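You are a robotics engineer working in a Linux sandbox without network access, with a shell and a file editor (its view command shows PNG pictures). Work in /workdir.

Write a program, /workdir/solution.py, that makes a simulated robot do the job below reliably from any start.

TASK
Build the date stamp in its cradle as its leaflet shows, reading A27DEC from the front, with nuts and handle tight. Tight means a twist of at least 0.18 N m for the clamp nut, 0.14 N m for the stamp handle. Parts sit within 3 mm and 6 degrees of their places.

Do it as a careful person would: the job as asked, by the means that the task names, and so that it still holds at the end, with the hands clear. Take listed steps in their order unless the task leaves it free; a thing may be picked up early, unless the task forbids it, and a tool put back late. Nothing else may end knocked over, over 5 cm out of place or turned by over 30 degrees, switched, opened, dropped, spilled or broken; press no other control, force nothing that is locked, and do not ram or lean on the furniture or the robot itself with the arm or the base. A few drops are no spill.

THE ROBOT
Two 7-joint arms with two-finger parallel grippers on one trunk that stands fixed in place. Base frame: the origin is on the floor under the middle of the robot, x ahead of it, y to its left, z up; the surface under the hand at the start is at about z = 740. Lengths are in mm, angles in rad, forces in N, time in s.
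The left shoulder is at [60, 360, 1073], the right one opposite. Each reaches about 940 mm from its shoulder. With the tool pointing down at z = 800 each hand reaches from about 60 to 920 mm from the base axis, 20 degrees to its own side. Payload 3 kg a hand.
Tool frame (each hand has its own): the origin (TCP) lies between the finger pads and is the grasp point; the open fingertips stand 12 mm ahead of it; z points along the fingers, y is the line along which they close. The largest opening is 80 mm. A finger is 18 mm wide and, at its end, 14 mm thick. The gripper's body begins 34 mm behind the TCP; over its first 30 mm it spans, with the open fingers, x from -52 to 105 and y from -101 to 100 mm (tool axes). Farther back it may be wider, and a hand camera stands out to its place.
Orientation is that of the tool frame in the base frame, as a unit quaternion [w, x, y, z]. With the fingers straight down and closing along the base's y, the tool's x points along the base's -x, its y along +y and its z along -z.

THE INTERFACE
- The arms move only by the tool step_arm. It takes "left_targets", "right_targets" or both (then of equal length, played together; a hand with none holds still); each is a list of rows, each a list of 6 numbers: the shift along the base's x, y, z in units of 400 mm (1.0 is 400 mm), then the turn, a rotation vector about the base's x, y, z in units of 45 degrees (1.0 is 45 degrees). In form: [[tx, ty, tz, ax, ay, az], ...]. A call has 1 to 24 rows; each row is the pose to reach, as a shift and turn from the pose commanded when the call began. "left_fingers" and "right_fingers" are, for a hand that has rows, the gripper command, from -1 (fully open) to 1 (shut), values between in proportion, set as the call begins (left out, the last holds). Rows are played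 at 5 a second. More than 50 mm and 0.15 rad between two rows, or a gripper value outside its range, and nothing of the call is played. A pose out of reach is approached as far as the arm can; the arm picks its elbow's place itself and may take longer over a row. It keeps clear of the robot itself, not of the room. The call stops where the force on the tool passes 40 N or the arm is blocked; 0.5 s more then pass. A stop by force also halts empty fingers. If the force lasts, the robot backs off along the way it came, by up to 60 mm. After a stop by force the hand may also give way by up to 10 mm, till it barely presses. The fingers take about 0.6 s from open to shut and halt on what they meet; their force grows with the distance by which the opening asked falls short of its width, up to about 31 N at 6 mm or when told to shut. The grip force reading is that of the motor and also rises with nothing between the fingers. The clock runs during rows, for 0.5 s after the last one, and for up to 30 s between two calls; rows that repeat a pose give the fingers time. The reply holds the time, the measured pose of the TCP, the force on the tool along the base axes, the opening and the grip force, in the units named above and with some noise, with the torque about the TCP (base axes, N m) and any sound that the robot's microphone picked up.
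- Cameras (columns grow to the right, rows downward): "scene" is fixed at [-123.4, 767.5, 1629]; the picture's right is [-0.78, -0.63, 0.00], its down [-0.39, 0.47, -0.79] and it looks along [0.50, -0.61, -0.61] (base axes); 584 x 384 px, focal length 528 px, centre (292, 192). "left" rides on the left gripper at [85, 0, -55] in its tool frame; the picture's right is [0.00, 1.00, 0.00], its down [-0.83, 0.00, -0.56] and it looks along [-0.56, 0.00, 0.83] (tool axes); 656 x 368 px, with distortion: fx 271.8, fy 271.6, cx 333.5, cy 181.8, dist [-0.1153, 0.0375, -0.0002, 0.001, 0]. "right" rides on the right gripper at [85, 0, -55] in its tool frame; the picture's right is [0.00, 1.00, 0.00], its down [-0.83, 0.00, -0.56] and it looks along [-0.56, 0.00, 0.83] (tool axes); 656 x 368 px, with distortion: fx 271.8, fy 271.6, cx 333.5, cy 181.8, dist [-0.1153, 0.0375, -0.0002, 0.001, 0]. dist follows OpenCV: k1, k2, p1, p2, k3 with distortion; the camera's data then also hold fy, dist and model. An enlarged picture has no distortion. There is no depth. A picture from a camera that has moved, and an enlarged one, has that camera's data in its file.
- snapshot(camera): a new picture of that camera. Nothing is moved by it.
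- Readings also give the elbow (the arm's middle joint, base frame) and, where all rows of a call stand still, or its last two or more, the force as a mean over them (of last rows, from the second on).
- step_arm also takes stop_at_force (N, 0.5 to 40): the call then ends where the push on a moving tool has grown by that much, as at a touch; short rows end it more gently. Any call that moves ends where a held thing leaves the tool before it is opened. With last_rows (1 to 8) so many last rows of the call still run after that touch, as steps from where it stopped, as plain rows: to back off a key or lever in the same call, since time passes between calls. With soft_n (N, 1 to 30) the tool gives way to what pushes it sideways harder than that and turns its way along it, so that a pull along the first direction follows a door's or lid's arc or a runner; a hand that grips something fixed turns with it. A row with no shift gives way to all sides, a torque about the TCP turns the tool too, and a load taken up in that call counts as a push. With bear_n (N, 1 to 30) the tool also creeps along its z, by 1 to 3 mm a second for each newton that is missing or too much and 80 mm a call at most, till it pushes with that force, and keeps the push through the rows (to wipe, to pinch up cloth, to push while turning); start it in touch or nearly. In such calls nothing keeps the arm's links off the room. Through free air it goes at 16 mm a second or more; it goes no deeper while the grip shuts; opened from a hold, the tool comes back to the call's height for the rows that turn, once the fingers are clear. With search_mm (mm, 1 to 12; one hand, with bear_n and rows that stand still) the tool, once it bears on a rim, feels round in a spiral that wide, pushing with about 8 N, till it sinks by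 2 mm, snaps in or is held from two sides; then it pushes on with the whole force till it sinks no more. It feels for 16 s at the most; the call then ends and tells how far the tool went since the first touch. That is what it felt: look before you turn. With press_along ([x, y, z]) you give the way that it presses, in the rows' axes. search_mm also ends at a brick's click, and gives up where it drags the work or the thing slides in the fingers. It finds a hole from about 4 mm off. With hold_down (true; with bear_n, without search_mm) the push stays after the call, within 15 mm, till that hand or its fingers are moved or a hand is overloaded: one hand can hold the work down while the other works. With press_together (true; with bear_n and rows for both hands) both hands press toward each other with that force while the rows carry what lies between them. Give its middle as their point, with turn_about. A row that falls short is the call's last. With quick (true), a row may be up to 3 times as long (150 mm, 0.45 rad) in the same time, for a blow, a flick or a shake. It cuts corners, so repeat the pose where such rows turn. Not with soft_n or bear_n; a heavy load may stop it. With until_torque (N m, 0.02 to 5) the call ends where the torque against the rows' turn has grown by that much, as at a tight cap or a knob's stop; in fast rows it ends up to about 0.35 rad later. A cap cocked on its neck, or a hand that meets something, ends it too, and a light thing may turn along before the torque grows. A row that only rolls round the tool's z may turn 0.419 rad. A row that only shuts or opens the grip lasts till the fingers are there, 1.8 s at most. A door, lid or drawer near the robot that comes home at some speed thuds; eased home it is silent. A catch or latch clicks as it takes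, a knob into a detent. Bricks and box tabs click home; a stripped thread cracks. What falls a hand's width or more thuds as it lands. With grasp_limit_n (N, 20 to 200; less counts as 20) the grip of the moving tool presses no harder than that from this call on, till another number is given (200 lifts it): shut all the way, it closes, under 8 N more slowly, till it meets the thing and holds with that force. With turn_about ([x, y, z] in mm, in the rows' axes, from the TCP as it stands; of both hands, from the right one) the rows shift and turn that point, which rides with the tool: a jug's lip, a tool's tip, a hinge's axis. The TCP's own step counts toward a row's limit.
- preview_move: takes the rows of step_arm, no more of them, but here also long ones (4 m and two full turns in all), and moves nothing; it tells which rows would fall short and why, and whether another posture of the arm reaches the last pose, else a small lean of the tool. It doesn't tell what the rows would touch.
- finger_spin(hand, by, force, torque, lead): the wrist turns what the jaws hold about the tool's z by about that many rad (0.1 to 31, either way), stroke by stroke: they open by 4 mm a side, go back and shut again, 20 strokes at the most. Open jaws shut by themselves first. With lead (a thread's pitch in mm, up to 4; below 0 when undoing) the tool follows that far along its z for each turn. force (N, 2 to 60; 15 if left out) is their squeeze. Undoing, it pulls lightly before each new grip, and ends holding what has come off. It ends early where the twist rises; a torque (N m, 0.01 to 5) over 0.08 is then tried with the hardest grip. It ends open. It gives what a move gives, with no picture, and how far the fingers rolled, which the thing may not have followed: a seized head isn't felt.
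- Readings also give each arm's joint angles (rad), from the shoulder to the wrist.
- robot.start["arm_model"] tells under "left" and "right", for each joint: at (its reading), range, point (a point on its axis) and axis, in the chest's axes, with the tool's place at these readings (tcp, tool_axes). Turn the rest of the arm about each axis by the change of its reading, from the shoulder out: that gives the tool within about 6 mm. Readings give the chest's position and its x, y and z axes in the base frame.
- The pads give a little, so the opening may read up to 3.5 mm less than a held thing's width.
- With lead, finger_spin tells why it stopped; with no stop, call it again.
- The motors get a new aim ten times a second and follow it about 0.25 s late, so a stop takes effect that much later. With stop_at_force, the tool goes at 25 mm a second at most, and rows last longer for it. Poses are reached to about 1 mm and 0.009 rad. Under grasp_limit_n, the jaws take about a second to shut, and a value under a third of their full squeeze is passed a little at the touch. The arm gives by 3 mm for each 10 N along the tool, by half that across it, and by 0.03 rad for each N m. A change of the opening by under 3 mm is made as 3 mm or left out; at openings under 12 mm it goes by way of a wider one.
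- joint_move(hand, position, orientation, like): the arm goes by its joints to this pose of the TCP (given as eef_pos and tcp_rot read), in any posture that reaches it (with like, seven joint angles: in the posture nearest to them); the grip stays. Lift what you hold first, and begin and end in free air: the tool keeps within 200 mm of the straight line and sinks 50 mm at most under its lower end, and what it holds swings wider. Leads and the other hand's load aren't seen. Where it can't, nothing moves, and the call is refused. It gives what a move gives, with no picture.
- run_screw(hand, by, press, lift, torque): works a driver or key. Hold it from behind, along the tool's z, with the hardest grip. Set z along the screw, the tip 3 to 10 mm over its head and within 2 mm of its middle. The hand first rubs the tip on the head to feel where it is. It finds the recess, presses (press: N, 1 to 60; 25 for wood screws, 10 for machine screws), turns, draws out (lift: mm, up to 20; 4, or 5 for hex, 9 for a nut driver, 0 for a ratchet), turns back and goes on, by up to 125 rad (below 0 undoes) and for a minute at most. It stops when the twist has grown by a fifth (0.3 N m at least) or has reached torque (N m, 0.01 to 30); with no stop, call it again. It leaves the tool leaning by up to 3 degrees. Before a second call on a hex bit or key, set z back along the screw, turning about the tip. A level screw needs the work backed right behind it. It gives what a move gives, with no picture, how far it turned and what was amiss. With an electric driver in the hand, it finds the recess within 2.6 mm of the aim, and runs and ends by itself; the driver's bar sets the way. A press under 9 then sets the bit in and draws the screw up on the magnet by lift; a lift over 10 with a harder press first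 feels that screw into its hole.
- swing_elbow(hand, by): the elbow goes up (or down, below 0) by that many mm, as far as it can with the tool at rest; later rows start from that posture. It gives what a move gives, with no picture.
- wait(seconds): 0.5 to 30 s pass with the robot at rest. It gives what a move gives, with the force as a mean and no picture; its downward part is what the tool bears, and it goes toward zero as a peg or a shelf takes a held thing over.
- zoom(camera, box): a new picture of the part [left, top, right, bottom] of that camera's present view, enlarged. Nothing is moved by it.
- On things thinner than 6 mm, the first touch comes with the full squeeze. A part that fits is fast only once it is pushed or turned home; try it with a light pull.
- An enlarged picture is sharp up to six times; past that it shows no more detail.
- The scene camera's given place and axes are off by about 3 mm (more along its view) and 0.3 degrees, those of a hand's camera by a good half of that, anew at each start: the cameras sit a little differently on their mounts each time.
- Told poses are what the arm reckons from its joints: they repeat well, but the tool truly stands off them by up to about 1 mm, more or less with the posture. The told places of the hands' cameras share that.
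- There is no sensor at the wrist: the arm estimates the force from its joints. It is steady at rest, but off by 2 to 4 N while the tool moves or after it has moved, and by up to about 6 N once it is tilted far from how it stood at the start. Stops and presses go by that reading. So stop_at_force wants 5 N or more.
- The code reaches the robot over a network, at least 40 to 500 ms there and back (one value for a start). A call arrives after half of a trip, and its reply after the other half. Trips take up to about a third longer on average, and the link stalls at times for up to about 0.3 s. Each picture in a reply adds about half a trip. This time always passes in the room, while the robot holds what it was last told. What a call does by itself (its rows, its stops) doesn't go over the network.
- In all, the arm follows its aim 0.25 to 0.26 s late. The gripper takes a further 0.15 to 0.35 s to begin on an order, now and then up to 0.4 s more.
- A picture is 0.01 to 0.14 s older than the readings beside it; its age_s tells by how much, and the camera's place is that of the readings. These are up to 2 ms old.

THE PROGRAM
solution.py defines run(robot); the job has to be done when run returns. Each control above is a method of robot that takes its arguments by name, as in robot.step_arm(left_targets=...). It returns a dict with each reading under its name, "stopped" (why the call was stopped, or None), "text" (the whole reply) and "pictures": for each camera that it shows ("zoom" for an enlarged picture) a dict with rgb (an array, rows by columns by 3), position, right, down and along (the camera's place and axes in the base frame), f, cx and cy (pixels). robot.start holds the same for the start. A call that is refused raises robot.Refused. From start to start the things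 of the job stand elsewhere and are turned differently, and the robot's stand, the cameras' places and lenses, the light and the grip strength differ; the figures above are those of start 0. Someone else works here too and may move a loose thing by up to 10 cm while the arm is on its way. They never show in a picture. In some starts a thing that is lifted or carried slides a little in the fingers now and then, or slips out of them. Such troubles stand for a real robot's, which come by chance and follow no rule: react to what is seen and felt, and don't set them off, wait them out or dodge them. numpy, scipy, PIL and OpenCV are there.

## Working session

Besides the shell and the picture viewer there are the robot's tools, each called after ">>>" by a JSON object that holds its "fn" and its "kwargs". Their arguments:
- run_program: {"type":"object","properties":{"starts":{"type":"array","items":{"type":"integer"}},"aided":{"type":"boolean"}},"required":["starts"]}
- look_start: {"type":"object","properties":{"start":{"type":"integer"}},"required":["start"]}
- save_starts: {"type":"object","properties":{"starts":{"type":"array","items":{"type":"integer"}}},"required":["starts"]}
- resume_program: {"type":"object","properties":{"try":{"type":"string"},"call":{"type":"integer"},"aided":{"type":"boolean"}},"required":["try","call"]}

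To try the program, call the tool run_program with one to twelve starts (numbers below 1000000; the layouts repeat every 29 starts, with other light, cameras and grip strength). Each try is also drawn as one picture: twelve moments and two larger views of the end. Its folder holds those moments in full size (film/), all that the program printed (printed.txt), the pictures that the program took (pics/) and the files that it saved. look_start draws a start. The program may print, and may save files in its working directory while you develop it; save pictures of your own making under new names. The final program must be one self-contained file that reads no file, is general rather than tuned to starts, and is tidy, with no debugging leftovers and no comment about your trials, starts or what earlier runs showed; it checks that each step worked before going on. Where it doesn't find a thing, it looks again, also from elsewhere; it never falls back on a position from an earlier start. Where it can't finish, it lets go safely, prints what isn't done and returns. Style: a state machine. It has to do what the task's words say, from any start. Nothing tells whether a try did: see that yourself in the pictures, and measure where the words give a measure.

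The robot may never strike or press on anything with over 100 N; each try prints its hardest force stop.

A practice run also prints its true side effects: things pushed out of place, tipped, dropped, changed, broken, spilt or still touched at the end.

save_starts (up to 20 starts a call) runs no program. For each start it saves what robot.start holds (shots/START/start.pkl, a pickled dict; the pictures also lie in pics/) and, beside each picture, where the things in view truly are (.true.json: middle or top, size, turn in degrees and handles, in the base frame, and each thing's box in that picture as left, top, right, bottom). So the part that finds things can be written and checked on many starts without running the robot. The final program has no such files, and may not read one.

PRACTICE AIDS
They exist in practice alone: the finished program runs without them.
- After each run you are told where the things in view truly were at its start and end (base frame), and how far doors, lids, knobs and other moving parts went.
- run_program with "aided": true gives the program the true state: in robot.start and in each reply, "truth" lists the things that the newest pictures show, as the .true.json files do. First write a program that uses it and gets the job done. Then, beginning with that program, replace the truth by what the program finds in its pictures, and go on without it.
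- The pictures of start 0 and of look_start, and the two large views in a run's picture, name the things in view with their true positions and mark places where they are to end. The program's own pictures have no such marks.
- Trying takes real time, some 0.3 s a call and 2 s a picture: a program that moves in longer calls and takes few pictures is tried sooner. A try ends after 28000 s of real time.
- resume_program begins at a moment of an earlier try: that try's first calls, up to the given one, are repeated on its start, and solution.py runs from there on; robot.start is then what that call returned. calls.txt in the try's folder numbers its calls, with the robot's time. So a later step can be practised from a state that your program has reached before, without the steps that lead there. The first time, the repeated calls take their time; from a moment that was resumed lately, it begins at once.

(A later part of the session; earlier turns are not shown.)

```bash
cd /workdir; cat src/g_job.py
```

```text
# ---------------------------------------------------------------------------
# The job
# ---------------------------------------------------------------------------

HOVER = 55.0          # height from which a part is seen last before it is taken
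TOUCH_N = 8
MOST_TRIES = 20       # for one step of the leaflet
STROKE = 4.2          # how far the wrist rolls at one go, well inside its range
NEARLY_HOME = 2.0     # height under which a nut or the handle counts as run down


class State(enum.Enum):
    PREPARE = enum.auto()
    SURVEY = enum.auto()
    CHOOSE = enum.auto()
    SEARCH = enum.auto()
    INSPECT = enum.auto()
    DRAG = enum.auto()
    PICK = enum.auto()
    CARRY = enum.auto()
    SET_DOWN = enum.auto()
    INSERT = enum.auto()
    VERIFY = enum.auto()
    GAUGE = enum.auto()
    SPIN = enum.auto()
    EASE = enum.auto()
    RECOVER = enum.auto()
    REVIEW = enum.auto()
    GIVE_UP = enum.auto()
    RELEASE = enum.auto()
    FINISH = enum.auto()


WINDING_UP = {State.GIVE_UP: State.RELEASE, State.RELEASE: State.FINISH, State.FINISH: None}


class Setback(Exception):
    """Something was seen or felt that was not as it should be."""


def expect(condition, otherwise):
    if not condition:
        raise Setback(otherwise)


class Seat:
    """Where a part belongs on its base.

    The two first meet at entry over that place; a threaded part can be lowered as far as lands.
    """

    def __init__(self, name, kind, base=None, offset=(0, 0, 0), entry=0, glyph=None,
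                 lands=0, pitch=0, twist=0):
        self.name, self.kind, self.glyph = name, kind, glyph
        self.base, self.offset, self.entry = base, shift(offset), entry
        self.lands, self.pitch, self.twist = lands, pitch, twist
        self.part, self.mate, self.jams = None, self, 0

    @property
    def pose(self):
        return (self.base.part or self.base).pose @ self.offset

    @property
    def height(self):
        """How far its part still has to go down."""
        return self.part.pose[2, 3] - self.pose[2, 3]


class Step:
    def __init__(self, verb, seat):
        self.verb, self.seat = verb, seat
        self.done, self.tries = False, 0


def leaflet_steps(cradle):
    """The leaflet's steps. The nuts are tightened in turns, or the cover would tip."""
    frame = Seat('type frame', FRAME_KIND, cradle, (0, 0, POCKET_Z), 10)
    types = [Seat(f'type {glyph}', TYPE_KINDS[GLYPHS[glyph][0]], frame, slot,
                  FRAME_HEIGHT - TYPE_Z, glyph) for slot, glyph in zip(SLOTS, TEXT)]
    cover = Seat('clear cover', COVER_KIND, frame, (0, 0, COVER_Z), FRAME_STUD_TOP - COVER_Z)
    nuts = [Seat(f'{side} clamp nut', NUT_KIND, frame, (x, 0, NUT_Z), FRAME_STUD_TOP - NUT_Z,
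                 lands=7.3, pitch=1.25, twist=0.18)
            for side, x in (('right', STUD_X), ('left', -STUD_X))]
    nuts[1].mate, nuts[0].mate = nuts
    handle = Seat('stamp handle', HANDLE_KIND, cover, (0, 0, HANDLE_Z), COVER_STUD_TOP - HANDLE_Z,
                  lands=4.7, pitch=1.0, twist=0.14)
    return [*(Step('fit', seat) for seat in (frame, *types, cover)),
            *(Step(verb, nut) for nut in nuts for verb in ('fit', 'run down')),
            Step('tighten', nuts[1]),
            *(Step(verb, handle) for verb in ('fit', 'run down', 'tighten'))]


class Job:
    """The state machine: each state is the method of its name, which returns the next state."""

    def __init__(self, robot):
        self.robot = robot
        self.arms = [Arm(robot, side) for side in ('left', 'right')]
        self.world = World()
        self.planner = Planner(self.world, self.arms)
        self.cradle = Seat('cradle', CRADLE_KIND)
        self.steps = leaflet_steps(self.cradle)
        self.seats = [step.seat for step in self.steps if step.verb == 'fit']
        self.step = self.steps[0]
        self.arm = self.arms[0]   # the one at work; the other waits at its home
        self.part = None          # the part in work
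        self.grip = None          # how the arm has that part, while it does
        self.route = None         # the carry that is under way
        self.lost_at = None       # where a part went missing
        self.hiding_places = []   # where else to look for it
        self.cleared = []         # parts that were moved out of the way
        self.eyes = []            # where the camera has looked from during this step
        self.surveys = 0
        self.tight = 0            # how many spins in a row have ended on the twist asked for

    def run(self):
        state = State.PREPARE
        while state:
            try:
                state = getattr(self, state.name.lower())()
            except (Setback, self.robot.Refused) as setback:
                print(f'{self.step.verb} the {self.step.seat.name}: {setback}')
                self.step.tries += 1
                self.planner.whim += 0.1
                state = WINDING_UP.get(
                    state, State.RECOVER if self.step.tries < MOST_TRIES else State.GIVE_UP)
        undone = [f'{step.verb} the {step.seat.name}' for step in self.steps if not step.done]
        print(f'Not done: {", ".join(dict.fromkeys(undone))}.' if undone else 'The stamp is built.')

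    # ----- moving and looking

    def move(self, *waypoints, **options):
        stopped = self.arm.move(*waypoints, **options)
        expect(not stopped, stopped)

    def swing_to(self, tool):
        stopped = self.arm.swing_to(tool)
        expect(not stopped, stopped)

    def feel_to(self, tool):
        """Go slowly to a pose or a touch; returns the height of the tool over that pose."""
        self.arm.move(tool, step=2.5, stop_at_force=TOUCH_N)
        return self.arm.tool[2, 3] - tool[2, 3]

    def reach_to(self, grasp):
        """Bring the open fingers down on either side of a part."""
        for tool in (withdrawn(grasp, 16), grasp):
            if self.feel_to(tool) > 2.5:
                self.planner.bumps.append(self.arm.tool)
                raise Setback('the fingers met something')

    def travel(self, target, opening=None):
        """Go to a pose, high enough to pass over everything on the way."""
        points = hand_points(max(self.arm.opening, opening or 0))
        if self.grip:
            points = np.vstack([points, apply(inverse(self.grip.pose), self.part.shape.points)])
        way = np.array([self.arm.tool, *self.arm.path([target], step=15)])
        swept = apply_each(way, points)
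        relief = Relief(self.world, self.grip and self.part)
        from_walls = relief.from_walls(swept).min(1)
        if from_walls.min() < min(*from_walls[[0, -1]], 10) - 5:
            tight = way[from_walls.argmin()]
            inward = shift(-45 * Y * np.sign(tight[1, 3]))
            for stage in (inward @ self.arm.tool, inward @ target):
                self.travel(stage, opening)
        room = np.minimum(relief.headroom(swept, 18), swept[..., 2].min(1) - TABLE_Z - LIFT)
        level = (way[:, 2, 3] - room).max() + CLEARANCE
        step = step_between(self.arm.tool, target)
        far = norm(step[:2]) > 60 or norm(step[3:]) > 0.3
        level += 15 * far
        if level > self.arm.tool[2, 3] + 2:
            self.move(at_least(self.arm.tool, level), step=25)
        over = at_least(target, level)
        if far:
            self.swing_to(over)
        self.move(over, target, step=30, opening=opening)

    def convey(self, target):
        """Go to a pose with a part, by a low way where there is one."""
        way = self.planner.low_way(self.part, self.arm, self.grip, target)
        if way is None:
            self.travel(target)
            return
        if way[0, 2, 3] > self.arm.tool[2, 3] + 2:
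            self.move(way[0], step=25)
        for stage in way[1:]:
            self.swing_to(stage)
        self.move(target, step=15)

    def use(self, arm):
        if arm is not self.arm:
            self.travel(self.arm.home)
            self.arm = arm

    def go_and_look(self, spot, distance, study=True):
        """Bring a camera over a spot from a fresh side, and take in what lies round it."""
        choice = self.planner.viewpoint(spot, distance, self.arm, self.eyes)
        expect(choice, 'no camera can be brought to see it')
        self.use(choice[0])
        self.travel(choice[1], WIDEST)
        wide = self.arm.look_around()
        self.eyes.append(wide.eye)
        if study:
            self.world.study([wide])
        return wide

    def view_of(self, thing, margin=8):
        return self.world.among(self.arm.look_at(thing.surroundings(margin)), thing)

    def sees_work(self):
        """Whether the frame is seen in its place; corrects the poses of all fitted parts."""
        frame = self.seats[0].part
        glyphs = ''.join(seat.glyph for seat in self.seats if seat.glyph and seat.part)
        pose, score = fit(frame_with(glyphs), frame.pose, [self.view_of(frame)],
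                          freedom((1.2, 1.2, 1.2), (0, 0, 0.6)))
        correction = pose @ inverse(frame.pose)
        for seat in (self.cradle, *self.seats):
            if seat.part and score > 0.3:
                seat.part.pose = correction @ seat.part.pose
        return score > 0.3

    def is_holding(self):
        return bool(self.grip) and -4 < self.arm.opening - self.grip.width < 2

    def measure_grip(self, wariness=0.0):
        """See how the part sits in the fingers; returns how far its corners have moved there."""
        expect(self.is_holding(), 'the part has slipped out of the fingers')
        part, tool = self.part, self.arm.tool
        part.pose = tool @ inverse(self.grip.pose)
        before = part.corners
        pose, score = fit_held(part, tool, self.view_of(part, 12), wariness)
        expect(score > 0.3, 'the part is not seen clearly in the fingers')
        part.pose, self.grip = pose, self.grip._replace(pose=inverse(pose) @ tool)
        return norm(part.corners - before, axis=1).max()

    def open_fingers(self, opening):
        for _ in range(3):
            if self.arm.opening < opening - 2:
                self.arm.set_fingers(opening)

    def let_go(self):
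        self.part.pose = self.arm.tool @ inverse(self.grip.pose)
        self.open_fingers(self.grip.opening)
        self.grip = None
        self.move(withdrawn(self.arm.tool, HOVER), step=15)

    def candidate(self):
        """The loose part that suits the present step; a type whose character is unread may."""
        seat = self.step.seat
        parts = [part for part in self.world.all_of(seat.kind)
                 if not part.fixed and part.glyph in (seat.glyph, None)]
        return min(parts, default=None, key=lambda part: (
            part.glyph != seat.glyph, part is not self.part, norm(part.centre - seat.pose[:3, 3])))

    def in_the_way(self):
        """A part that lies on the cradle, or that the growing stamp would put out of reach."""
        later = [Thing(seat.kind, seat.pose) for seat in self.seats[:-1]]
        for part in self.world.things:
            if (part.kind.name in HOLDS and not part.fixed and part not in self.cleared
                    and part is not self.candidate() and part.glyph in (*TEXT, None)):
                points = abs(apply(inverse(self.cradle.part.pose) @ part.pose, part.shape.points))
                distance = (points[:, :2] - CRADLE.corners.max(0)[:2]).max(1).min()
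                if distance < 0 or (distance < 110 and not self.seats[0].part
                                    and self.planner.hemmed_in(part, later)):
                    return part
        return None

    def goal(self):
        """Where the part in work is to go; None if it is only to be stood up or moved aside."""
        seat = self.step.seat
        wanted = self.part is self.candidate() and self.part.glyph == seat.glyph
        return seat.pose if wanted and self.lost_at is None else None

    def note_jam(self, seat):
        """After repeated jams the part is put aside, and the seat is searched for a stray one."""
        seat.jams += 1
        if seat.jams % 3 == 0:
            self.lost_at = seat.pose[:3, 3]
            self.world.things = [thing for thing in self.world.things
                                 if thing.fixed or thing is self.part or thing.score > 0.45]

    def reopen(self, seat):
        """Take note that a part is not in its seat after all."""
        self.lost_at = seat.part.centre
        self.world.things.remove(seat.part)
        seat.part = None
        for step in self.steps:
            step.done &= step.seat is not seat

    def seen_on(self, seat, part):
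        """Whether a part is seen on a seat, or on the thread over it; takes note of its pose."""
        shape = part.shape
        free, starts = freedom((0.8, 0.8, 1.5), (0.8, 0.4, 1), part.pose), [part.pose]
        if seat.kind is COVER_KIND:
            shape, free = COVER_STUD, freedom((1, 1, 0))   # the plate hardly shows over the frame
        elif seat.pitch:
            free = freedom((0.8, 0.8, 2), (0.6, 0.6, 8))
            starts.append(part.pose @ turn(Z * 15 * DEG))
        view = self.world.among(self.arm.look_at(apply(part.pose, shape.bounds(8))), part)
        pose, score = max((fit(shape, start, [view], free) for start in starts),
                          key=lambda found: found[1])
        miss = step_between(seat.pose, pose)
        askew = np.arccos(min(pose[2, 2], 1)) if seat.pitch else norm(miss[3:])
        in_place = norm(miss[:2]) < 2.2 and -2.5 < miss[2] < seat.lands + 2.5
        if score < 0.3 or not in_place or askew > 5 * DEG:
            return False
        part.pose = seat.pose if seat.glyph else pose
        return True

    def check_seat(self, seat):
        """Make sure that a part sits where it should, looking from other sides if need be."""
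        for again in range(3):
            if again:
                self.go_and_look(seat.part.centre, 170 + 0.6 * seat.kind.radius)
            in_sight = self.sees_work()
            if in_sight and self.seen_on(seat, seat.part):
                return
        expect(in_sight or seat.kind is FRAME_KIND, 'the frame is not seen in its place')
        self.reopen(seat)
        raise Setback(f'the {seat.name} does not sit as it should')

    def has_fallen_home(self):
        """Whether the part in work has dropped right onto its thread; if so, it is left there."""
        part = self.part
        for seat in (self.step.seat, self.step.seat.mate):
            if (seat.pitch and seat.kind is part.kind and not seat.part
                    and norm((part.pose - seat.pose)[:2, 3]) < 5
                    and self.sees_work() and self.seen_on(seat, part)):
                seat.part, part.fixed = part, True
        return part.fixed

    def hover_over(self, part, way=1):
        """Bring open fingers over a part on its stud, wound back for a stroke; returns the grip."""
        grip = axial_grip(part.kind)
        tool = tool_pose(apply(part.pose, grip.pose[:3, 3]))
        self.use(min(self.arms, key=lambda arm: arm.strain(tool) + 0.3 * (arm is not self.arm)))
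        tool = self.arm.rolled(tool, -way * STROKE / 2)
        self.travel(raised(tool, 45), grip.opening)
        return grip._replace(pose=tool)

    def screw(self, seat, drop, **options):
        """Turn a part some way down its thread, or up; returns whether it became tight."""
        way, why = np.sign(drop), ''
        tool, _, opening, _ = self.hover_over(seat.part, way)
        self.reach_to(tool)
        angle = 2 * np.pi * drop / seat.pitch
        strokes = int(abs(angle) / STROKE) + 1
        for _ in range(strokes):
            self.move(tool)
            reply = self.arm.read(self.robot.finger_spin(
                hand=self.arm.side, by=float(angle / strokes), lead=float(way * seat.pitch),
                **options))
            self.open_fingers(opening)
            sunk = way * abs(reply['fingers rolled']) * seat.pitch / (2 * np.pi)
            tool, seat.part.pose = raised(tool, -sunk), raised(seat.part.pose, -sunk)
            why = reply['stopped'] or ''
            if why:
                break
        twists = [float(twist) for twist in re.findall(r'about ([\d.]+) N m', why)]
        return 'torque asked for' in why or max(twists, default=0) > 1.4 * seat.twist

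    # ----- the states

    def prepare(self):
        for self.arm in self.arms:
            self.swing_to(self.arm.home)
            self.arm.set_fingers(WIDEST)
            if not self.arm.calibrate():
                self.move(shift(200, -60 * self.arm.sign, 0) @ self.arm.home)
                self.arm.calibrate()
                self.move(self.arm.home)
        return State.SURVEY

    def survey(self):
        """Look over the whole table from above, each time from other places."""
        if self.world.table is not None:
            self.travel(self.arm.home)
        views, aside = [], (0, 60, 30)[self.surveys % 3]
        self.surveys += 1
        for self.arm in self.arms:
            own = []
            for x, y, tilt in ((490, 360, 21), (620, 360, 5), (620, 120, 5), (490, 120, 21)):
                eye = (x - aside / 2, self.arm.sign * (y - aside), 1140)
                tool = tool_pose(eye, 0, Y * (tilt - aside / 12) * DEG) @ shift(-MOUNT[:3, 3])
                self.move(tool, opening=WIDEST)
                own.append(self.arm.zoom(WIDE_FRAME))
            self.swing_to(self.arm.home)
            self.arm.table_tint = table_tint(own)
            views += [view.sort_colours(self.arm.table_tint) for view in own]
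        if self.world.table is None:
            self.world.map_table(views)
        self.world.study(views)
        if not self.cradle.part:
            expect(self.world.all_of(CRADLE_KIND), 'the cradle is not seen')
            cradle, = self.world.all_of(CRADLE_KIND)
            if cradle.pose[0, 1] < 0:
                cradle.pose = cradle.pose @ turn(Z * np.pi)
            self.go_and_look(cradle.centre, 230)
            cradle.pose, score = fit(CRADLE, cradle.pose, [self.view_of(cradle)],
                                     freedom((2.5, 2.5, 1.5), (0, 0, 1)))
            expect(score > 0.3, 'the cradle is not seen clearly')
            self.cradle.part = cradle
        return State.CHOOSE

    def choose(self):
        """Take up the first step that isn't done, and the part that has to be moved for it."""
        step = next((step for step in self.steps if not step.done), None)
        if step is None:
            return State.REVIEW
        if step is not self.step:
            self.step, self.eyes, self.hiding_places = step, [], []
            self.tight, self.planner.whim, self.planner.bumps = 0, 0.0, []
        step.tries += 0.5
        if step.tries > MOST_TRIES:
            return State.GIVE_UP
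        if self.lost_at is not None:
            return State.SEARCH
        if step.verb != 'fit':
            return State.GAUGE
        if step.seat.part:
            return State.VERIFY
        self.part = self.in_the_way() or self.candidate()
        if self.part:
            return State.INSPECT
        step.tries += 0.5
        if self.hiding_places:
            self.lost_at = self.hiding_places.pop(0)
            return State.SEARCH
        self.world.things = [thing for thing in self.world.things
                             if thing.fixed or thing.kind is not step.seat.kind]
        self.hiding_places = [thing.centre for thing in self.world.things
                              if thing.kind.colour in ('green', 'wood')]
        return State.SURVEY

    def search(self):
        """Look from three sides at the place where a part went missing."""
        spot, self.lost_at = np.r_[self.lost_at[:2], TABLE_Z + 10], None
        self.world.hunt([self.go_and_look(spot, 280, study=False) for _ in range(3)])
        return State.CHOOSE

    def inspect(self):
        """See from nearby how the part lies, and plan how to move it."""
        part = self.part
        closer = []
        for _ in range(2 if part.may_lean else 1):
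            wide = self.go_and_look(part.centre, 160 + 0.6 * part.kind.radius)
            closer.append(self.arm.look_at(part.surroundings(14)))
        if part not in self.world.things:
            if len(self.world.all_of(part.kind)) < part.kind.count:
                self.lost_at = part.centre
            return State.CHOOSE
        if not self.world.locate(part, wide, closer):
            self.world.things.remove(part)
            self.lost_at = part.centre
            return State.CHOOSE
        if self.has_fallen_home() or part is not (self.in_the_way() or self.candidate()):
            return State.CHOOSE
        expect(part.glyph or part.kind.name != 'type' or part.pose[2, 2] < 0.9,
               'its character cannot be read from here')
        self.route = self.planner.carry(part, self.goal())
        part.may_lean = True   # should it have to be seen again
        if part.stuck and not self.route:
            return State.DRAG
        part.stuck = not self.route
        expect(self.route, f'the {part.kind.name} cannot be taken as it lies')
        part.pose = self.route.start
        return State.PICK

    def drag(self):
        """With shut fingers on its top, draw a part out of a place where it cannot be gripped."""
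        choice = self.planner.drag(self.part)
        expect(choice, f'the {self.part.kind.name} cannot be reached')
        arm, tool, pull = choice
        self.use(arm)
        self.travel(raised(tool, 15), opening=0)
        expect(self.feel_to(raised(tool, -12)) > 2.5, 'the part was not felt where it was seen')
        arm.play([shift(share * pull) @ arm.tool for share in np.linspace(0, 1, 12)],
                 bear_n=TOUCH_N, press_along=[0, 0, -1])
        self.part.pose = shift(pull) @ self.part.pose
        self.move(raised(arm.tool, HOVER), step=15)
        return State.CHOOSE

    def pick(self):
        part, grip = self.part, self.route.grip
        self.use(self.route.arm)
        self.travel(raised(part.pose @ grip.pose, HOVER), grip.opening)
        tips = (2, 0.6) if part.kind is COVER_KIND else (0, 0)
        pose, score = fit(part.shape, part.pose, [self.view_of(part)],
                          np.vstack([freedom((1.3, 1.3, 1.2), (0, 0, 0.5 + 30 / part.kind.radius)),
                                     freedom((0, 0, 0), (*tips, 0), part.pose)]))
        expect(score > 0.65 * part.score and norm(step_between(part.pose, pose)[:3]) < 4,
               f'the {part.kind.name} is not as it was last seen')
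        part.pose = pose
        grasp = pose @ grip.pose
        self.reach_to(grasp)
        self.arm.set_fingers(0)
        self.grip = grip
        expect(self.is_holding(), 'the fingers did not close on the part as they should')
        self.move(raised(self.arm.tool, LIFT), step=10)
        self.measure_grip()
        return State.CARRY

    def carry(self):
        """Bring the part over its seat or a stopover, as suits the way that it is held."""
        self.route = self.planner.carry(self.part, self.goal(), (self.arm, self.grip))
        expect(self.route, 'there is no place to bring it as it is held')
        seat, end, gap = self.step.seat, self.route.end, 25
        if self.route.final:
            gap = seat.entry + 14
            if seat.pitch:   # keep the stud in sight, and the wrist free to start the thread
                roll = self.arm.posture(end @ self.grip.pose)[2]
                gap, end = gap + 16, end @ turn(Z * self.arm.sign * (ROLL_MIDDLE - roll))
        self.route = self.route._replace(end=end)
        self.convey(raised(end @ self.grip.pose, gap))
        if self.measure_grip(0.2 if self.part.kind is COVER_KIND else 0.04) > 1.5:
            self.step.tries += 0.5
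            expect(self.step.tries < MOST_TRIES, 'the part keeps sliding in the fingers')
            return State.CARRY
        return State.INSERT if self.route.final else State.SET_DOWN

    def set_down(self):
        height = self.feel_to(raised(self.route.end @ self.grip.pose, -2)) - 2
        expect(height < 4, 'the part met something before the table')
        self.let_go()
        self.part.settle(self.part.centre + Z)
        self.cleared.append(self.part)
        return State.CHOOSE

    def insert(self):
        """Lower the part onto its seat, feeling round for the way in if it catches."""
        seat, arm = self.step.seat, self.arm
        way_round = inverse(seat.pose) @ self.route.end
        expect(seat.kind is FRAME_KIND or self.sees_work(), 'the frame is not seen in its place')
        if seat.kind is HANDLE_KIND:
            expect(self.seen_on(seat.base, seat.base.part), 'its stud is not seen')
        landed = raised(seat.pose @ way_round, seat.lands)
        home = landed @ self.grip.pose
        self.feel_to(raised(home, seat.entry - seat.lands + 3))
        if self.feel_to(raised(home, -5)) > 7.5 and self.is_holding():
            arm.play([arm.tool] * 3, bear_n=TOUCH_N, search_mm=3, press_along=[0, 0, -1])
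        expect(self.is_holding(), 'the part has slipped out of the fingers')
        height = arm.tool[2, 3] - home[2, 3]
        if not -6 < height < max(2.5, (seat.entry - seat.lands) / 3):
            self.note_jam(seat)
            raise Setback('it did not go home')
        if seat.pitch:
            arm.play([raised(landed, height) @ turn(-Z * angle) @ self.grip.pose
                      for angle in np.arange(0, 2, 0.13)], bear_n=5)
        self.let_go()
        seat.part, self.part.fixed = self.part, True
        self.part.pose = raised(seat.pose, seat.lands)
        return State.VERIFY

    def verify(self):
        self.check_seat(self.step.seat)
        self.step.done = True
        return State.CHOOSE

    def gauge(self):
        """See how far down its stud a nut or the handle is."""
        step, seat = self.step, self.step.seat
        self.hover_over(seat.part)
        self.check_seat(seat)
        if self.tight and seat.height > NEARLY_HOME:
            return State.EASE
        step.done = self.tight >= 3 if step.verb == 'tighten' else seat.height < NEARLY_HOME
        if step.done:
            return State.CHOOSE
        step.tries += 0.5
        return State.SPIN if step.tries < MOST_TRIES else State.GIVE_UP

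    def spin(self):
        """Screw on; in tightening, each nut in turn goes only a little lower than its mate."""
        step, seat = self.step, self.step.seat
        drop = seat.height - NEARLY_HOME + 0.6
        if step.verb == 'tighten':
            step.seat = seat.mate
            all_the_way = self.tight or seat.mate is seat
            drop = 3 if all_the_way else max(seat.height - seat.mate.height, 0) + 0.4
        self.tight = self.tight + 1 if self.screw(seat, drop, torque=1.7 * seat.twist) else 0
        return State.GAUGE

    def ease(self):
        """Undo the lower nut a little, since it may be levering the cover against the other."""
        seats = [seat for seat in (self.step.seat, self.step.seat.mate) if seat.part]
        self.tight = 0
        self.screw(min(seats, key=lambda seat: seat.height), -0.7, force=60)
        raise Setback('it was tight before it was down')

    def recover(self):
        """Get the hand clear, and go on from what it still holds."""
        if not self.cradle.part:
            return State.SURVEY
        if self.grip and not self.is_holding():
            self.lost_at = self.arm.tool[:3, 3]
            self.world.things.remove(self.part)
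            self.arm.set_fingers(max(self.arm.opening, self.grip.width) + 2 * FINGER_GAP)
            self.grip = None
        if self.arm.tool[2, 3] < TABLE_Z + 140:
            self.arm.move(withdrawn(self.arm.tool, 20), step=5)
        return State.CARRY if self.grip else State.CHOOSE

    def review(self):
        """Check once more that the frame is in its cradle, and that nuts and handle are down."""
        self.eyes = []
        self.go_and_look(self.seats[0].part.centre + 20 * Z, 220)
        for seat in self.seats:
            if seat.pitch:
                self.check_seat(seat)
        return State.FINISH

    def give_up(self):
        route = self.is_holding() and self.planner.carry(self.part, None, (self.arm, self.grip))
        if route:
            self.convey(raised(route.end @ self.grip.pose, 25))
        return State.RELEASE

    def release(self):
        if self.is_holding():
            self.feel_to(raised(self.arm.tool, TABLE_Z - self.arm.tool[2, 3]))
            self.let_go()
        self.grip = None
        return State.FINISH

    def finish(self):
        if self.world.table is not None:
            self.travel(self.arm.home)


def run(robot):
    Job(robot).run()
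```

```bash
cd /workdir && cat dev/pz.py; tail -150 runs/042_start134/calls.txt | awk '{printf "%s:%s:%s ", $1,$2,$4}'; echo; ls runs/042_start134/pics | tail -20
```

```text
# list / montage the zoom pictures of a non-debug run: pz.py RUN first last [n ...]
import sys,glob,json,cv2,numpy as np
d=glob.glob('/workdir/runs/'+sys.argv[1]+'*')[0]; a,b=map(int,sys.argv[2:4]); show=list(map(int,sys.argv[4:])); ims=[]
for f in sorted(glob.glob(d+'/pics/*.json')):
    n=int(f.split('/')[-1].split('_')[0])
    if 'true' in f: continue
    j=json.load(open(f))
    if a<=n<=b: print(n,f.split('_')[-1][:-5],np.round(j['position']),np.round(j['along'],2),round(j['f']))
    if n in show:
        im=cv2.resize(cv2.imread(f[:-5]+'.png'),(480,270)); cv2.putText(im,str(n),(5,22),0,.7,(0,255,255),2); ims.append(im)
if ims:
    while len(ims)%3 and len(ims)>3: ims.append(ims[0]*0)
    cv2.imwrite('/workdir/dev/m.png',np.vstack([np.hstack(ims[i:i+3]) for i in range(0,len(ims),3)]))
630:1208.2:joint_move 631:1210.1:joint_move 632:1212.0:joint_move 633:1214.0:joint_move 634:1215.6:step_arm 635:1215.9:zoom 636:1216.5:zoom 637:1231.3:step_arm 638:1233.4:joint_move 639:1235.2:joint_move 640:1236.9:joint_move 641:1238.5:step_arm 642:1240.9:joint_move 643:1243.5:joint_move 644:1245.3:joint_move 645:1247.8:joint_move 646:1250.3:step_arm 647:1250.7:zoom 648:1251.2:zoom 649:1253.1:step_arm 650:1254.8:joint_move 651:1256.5:joint_move 652:1258.1:step_arm 653:1258.4:zoom 654:1259.0:zoom 655:1274.7:step_arm 656:1277.1:joint_move 657:1279.1:joint_move 658:1280.8:joint_move 659:1282.4:joint_move 660:1284.1:step_arm 661:1286.3:joint_move 662:1288.2:joint_move 663:1290.1:joint_move 664:1292.2:step_arm 665:1295.2:step_arm 666:1298.4:step_arm 667:1300.2:step_arm 668:1302.3:step_arm 669:1304.0:joint_move 670:1305.8:joint_move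 671:1307.6:joint_move 672:1309.4:step_arm 673:1309.7:zoom 674:1311.0:zoom 675:1313.1:step_arm 676:1314.5:joint_move 677:1316.0:joint_move 678:1317.6:joint_move 679:1319.6:step_arm 680:1319.9:zoom 681:1320.5:zoom 682:1322.8:step_arm 683:1325.0:joint_move 684:1327.5:joint_move 685:1329.7:step_arm 686:1330.1:zoom 687:1330.7:zoom 688:1345.6:step_arm 689:1347.9:step_arm 690:1350.1:joint_move 691:1352.3:joint_move 692:1354.5:joint_move 693:1356.6:joint_move 694:1359.0:step_arm 695:1359.4:zoom 696:1360.0:zoom 697:1362.3:step_arm 698:1364.4:joint_move 699:1366.6:joint_move 700:1368.8:joint_move 701:1370.9:step_arm 702:1371.2:zoom 703:1371.7:zoom 704:1387.2:step_arm 705:1389.0:joint_move 706:1391.2:step_arm 707:1394.2:step_arm 708:1397.4:step_arm 709:1399.2:step_arm 710:1400.7:step_arm 711:1402.4:joint_move 712:1404.1:joint_move 713:1406.5:step_arm 714:1406.9:zoom 715:1408.1:zoom 716:1409.7:step_arm 717:1411.4:joint_move 718:1413.0:joint_move 719:1414.7:joint_move 720:1416.3:step_arm 721:1416.6:zoom 722:1417.1:zoom 723:1418.8:step_arm 724:1420.9:joint_move 725:1422.9:joint_move 726:1425.0:joint_move 727:1426.6:step_arm 728:1427.0:zoom 729:1427.5:zoom 730:1442.2:step_arm 731:1444.5:joint_move 732:1446.4:joint_move 733:1448.2:joint_move 734:1449.8:step_arm 735:1452.1:joint_move 736:1453.9:joint_move 737:1455.7:joint_move 738:1458.2:joint_move 739:1460.0:step_arm 740:1460.3:zoom 741:1460.8:zoom 742:1462.7:step_arm 743:1465.1:joint_move 744:1466.9:joint_move 745:1468.7:joint_move 746:1470.4:joint_move 747:1472.1:step_arm 748:1474.1:joint_move 749:1476.2:joint_move 750:1478.3:joint_move 751:1480.4:joint_move 752:1482.4:step_arm 753:1482.7:zoom 754:1483.2:zoom 755:1499.2:step_arm 756:1501.2:joint_move 757:1503.0:joint_move 758:1504.9:joint_move 759:1506.9:joint_move 760:1509.3:step_arm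 761:1512.3:step_arm 762:1515.5:step_arm 763:1517.4:step_arm 764:1519.1:step_arm 765:1521.1:joint_move 766:1523.0:joint_move 767:1525.0:joint_move 768:1526.6:step_arm 769:1526.9:zoom 770:1528.2:zoom 771:1530.5:joint_move 772:1532.4:joint_move 773:1534.0:step_arm 774:1534.3:zoom 775:1534.9:zoom 776:1536.9:joint_move 777:1538.7:joint_move 778:1540.5:joint_move 779:1542.1:step_arm 
788_zoom.json
788_zoom.png
789_zoom.json
789_zoom.png
800_zoom.json
800_zoom.png
801_zoom.json
801_zoom.png
813_zoom.json
813_zoom.png
814_zoom.json
814_zoom.png
830_zoom.json
830_zoom.png
831_zoom.json
831_zoom.png
835_zoom.json
835_zoom.png
836_zoom.json
836_zoom.png
```

View /workdir/runs/042_start134/film.png

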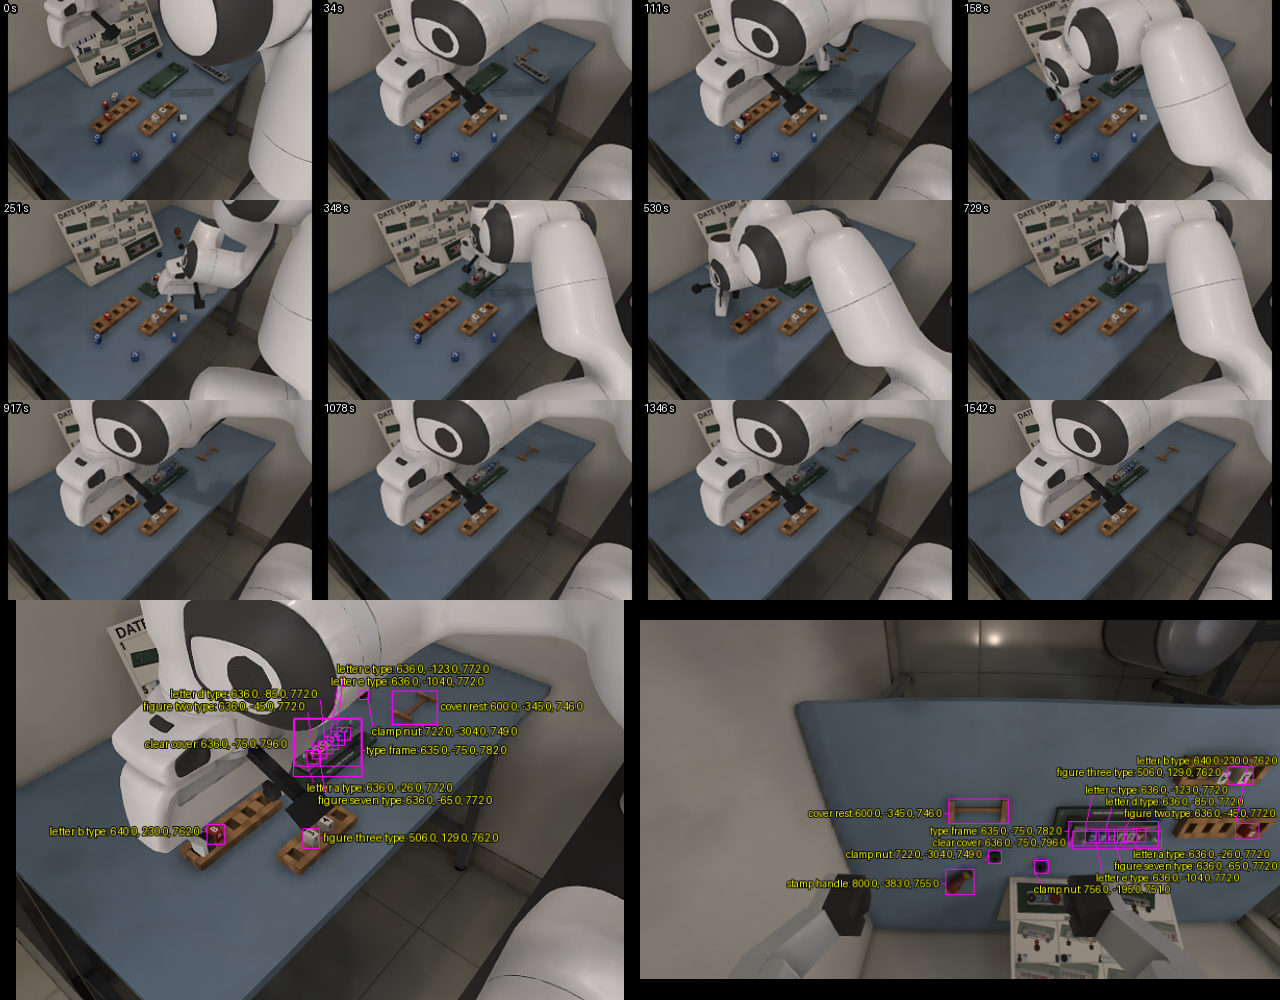

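```bash
cd /workdir && python3 dev/pz.py 042_start134 500 840 | cut -c1-80
```

```text
503 zoom [ 657. -298.  886.] [ 0.49  0.49 -0.73] 315
504 zoom [ 657. -298.  886.] [ 0.49  0.49 -0.73] 833
512 zoom [ 792. -213.  917.] [-0.28 -0.   -0.96] 315
513 zoom [ 792. -213.  918.] [-0.28 -0.   -0.96] 917
517 zoom [ 697. -175.  912.] [ 0.33 -0.23 -0.92] 315
518 zoom [ 697. -175.  912.] [ 0.33 -0.23 -0.92] 703
524 zoom [ 660. -260.  879.] [ 0.63  0.42 -0.66] 315
525 zoom [ 660. -260.  879.] [ 0.63  0.42 -0.66] 766
537 zoom [ 776. -342.  881.] [-0.28  0.68 -0.67] 315
538 zoom [ 776. -342.  881.] [-0.28  0.68 -0.67] 727
542 zoom [ 736. -353.  878.] [-0.    0.76 -0.65] 315
543 zoom [ 736. -353.  879.] [-0.    0.76 -0.65] 726
549 zoom [ 628. -146.  855.] [ 0.82 -0.25 -0.52] 315
550 zoom [ 628. -146.  855.] [ 0.82 -0.25 -0.52] 812
556 zoom [ 660. -259.  879.] [ 0.62  0.41 -0.66] 315
557 zoom [ 661. -259.  879.] [ 0.62  0.41 -0.66] 763
568 zoom [ 738. -156.  916.] [-0.   -0.29 -0.96] 315
569 zoom [ 738. -156.  916.] [-0.   -0.29 -0.96] 676
590 zoom [ 817. -276.  898.] [-0.56  0.21 -0.8 ] 315
591 zoom [ 817. -276.  898.] [-0.56  0.21 -0.8 ] 770
597 zoom [ 697. -371.  850.] [ 0.28  0.83 -0.47] 315
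598 zoom [ 697. -371.  850.] [ 0.28  0.83 -0.47] 964
604 zoom [ 628. -145.  855.] [ 0.82 -0.25 -0.52] 315
605 zoom [ 628. -145.  855.] [ 0.82 -0.25 -0.52] 785
612 zoom [ 756. -203.  923.] [-0.   -0.07 -1.  ] 315
613 zoom [ 756. -203.  923.] [-0.   -0.07 -1.  ] 686
622 zoom [ 823. -306.  863.] [-0.49  0.66 -0.57] 315
623 zoom [ 823. -306.  863.] [-0.49  0.66 -0.57] 727
636 zoom [ 631. -275.  880.] [ 0.69  0.28 -0.67] 315
637 zoom [ 631. -275.  880.] [ 0.69  0.28 -0.67] 858
642 zoom [ 777. -373.  849.] [-0.28  0.84 -0.47] 315
643 zoom [ 777. -373.  849.] [-0.28  0.84 -0.47] 690
649 zoom [ 628. -147.  852.] [ 0.82 -0.25 -0.52] 315
650 zoom [ 628. -147.  852.] [ 0.82 -0.25 -0.52] 760
658 zoom [ 795. -211.  917.] [-0.28 -0.   -0.96] 315
659 zoom [ 795. -211.  918.] [-0.28 -0.   -0.96] 833
666 zoom [ 659. -259.  879.] [ 0.63  0.42 -0.66] 315
667 zoom [ 659. -259.  879.] [ 0.63  0.42 -0.66] 748
678 zoom [ 777. -306.  904.] [-0.33  0.44 -0.84] 315
679 zoom [ 777. -306.  904.] [-0.33  0.44 -0.84] 839
684 zoom [ 651. -351.  845.] [ 0.52  0.73 -0.44] 315
685 zoom [ 651. -351.  845.] [ 0.52  0.73 -0.44] 826
692 zoom [ 698. -176.  912.] [ 0.33 -0.23 -0.92] 315
693 zoom [ 698. -176.  912.] [ 0.33 -0.23 -0.92] 694
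704 zoom [ 680. -117.  883.] [ 0.42 -0.56 -0.71] 315
705 zoom [ 680. -117.  883.] [ 0.42 -0.56 -0.71] 798
710 zoom [ 739. -156.  917.] [-0.01 -0.28 -0.96] 315
711 zoom [ 739. -156.  917.] [-0.01 -0.28 -0.96] 682
731 zoom [ 764. -278.  916.] [-0.25  0.29 -0.92] 315
732 zoom [ 764. -278.  916.] [-0.25  0.29 -0.92] 744
738 zoom [ 696. -371.  850.] [ 0.28  0.84 -0.47] 315
739 zoom [ 696. -371.  850.] [ 0.28  0.84 -0.47] 730
744 zoom [ 628. -146.  854.] [ 0.82 -0.25 -0.52] 315
745 zoom [ 628. -146.  854.] [ 0.82 -0.25 -0.52] 785
754 zoom [ 824. -305.  862.] [-0.49  0.66 -0.57] 315
755 zoom [ 824. -305.  863.] [-0.49  0.66 -0.57] 727
761 zoom [ 649. -234.  880.] [ 0.68  0.28 -0.67] 315
762 zoom [ 649. -234.  880.] [ 0.68  0.28 -0.67] 800
773 zoom [ 736. -381.  843.] [ 0.    0.9  -0.43] 315
774 zoom [ 736. -381.  843.] [ 0.    0.9  -0.43] 772
780 zoom [ 611. -284.  856.] [ 0.81  0.26 -0.52] 315
782 zoom [ 611. -284.  856.] [ 0.81  0.26 -0.52] 698
788 zoom [ 796. -213.  917.] [-0.28 -0.01 -0.96] 315
789 zoom [ 796. -213.  917.] [-0.28 -0.01 -0.96] 726
800 zoom [ 715. -127.  903.] [ 0.17 -0.48 -0.86] 315
801 zoom [ 715. -127.  903.] [ 0.17 -0.48 -0.86] 845
813 zoom [ 823. -306.  863.] [-0.49  0.66 -0.58] 315
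814 zoom [ 823. -306.  863.] [-0.48  0.66 -0.58] 727
830 zoom [ 777. -373.  849.] [-0.28  0.83 -0.47] 315
831 zoom [ 777. -373.  849.] [-0.28  0.83 -0.47] 690
835 zoom [ 672. -331.  878.] [ 0.42  0.63 -0.65] 315
836 zoom [ 672. -331.  878.] [ 0.42  0.63 -0.65] 849
```

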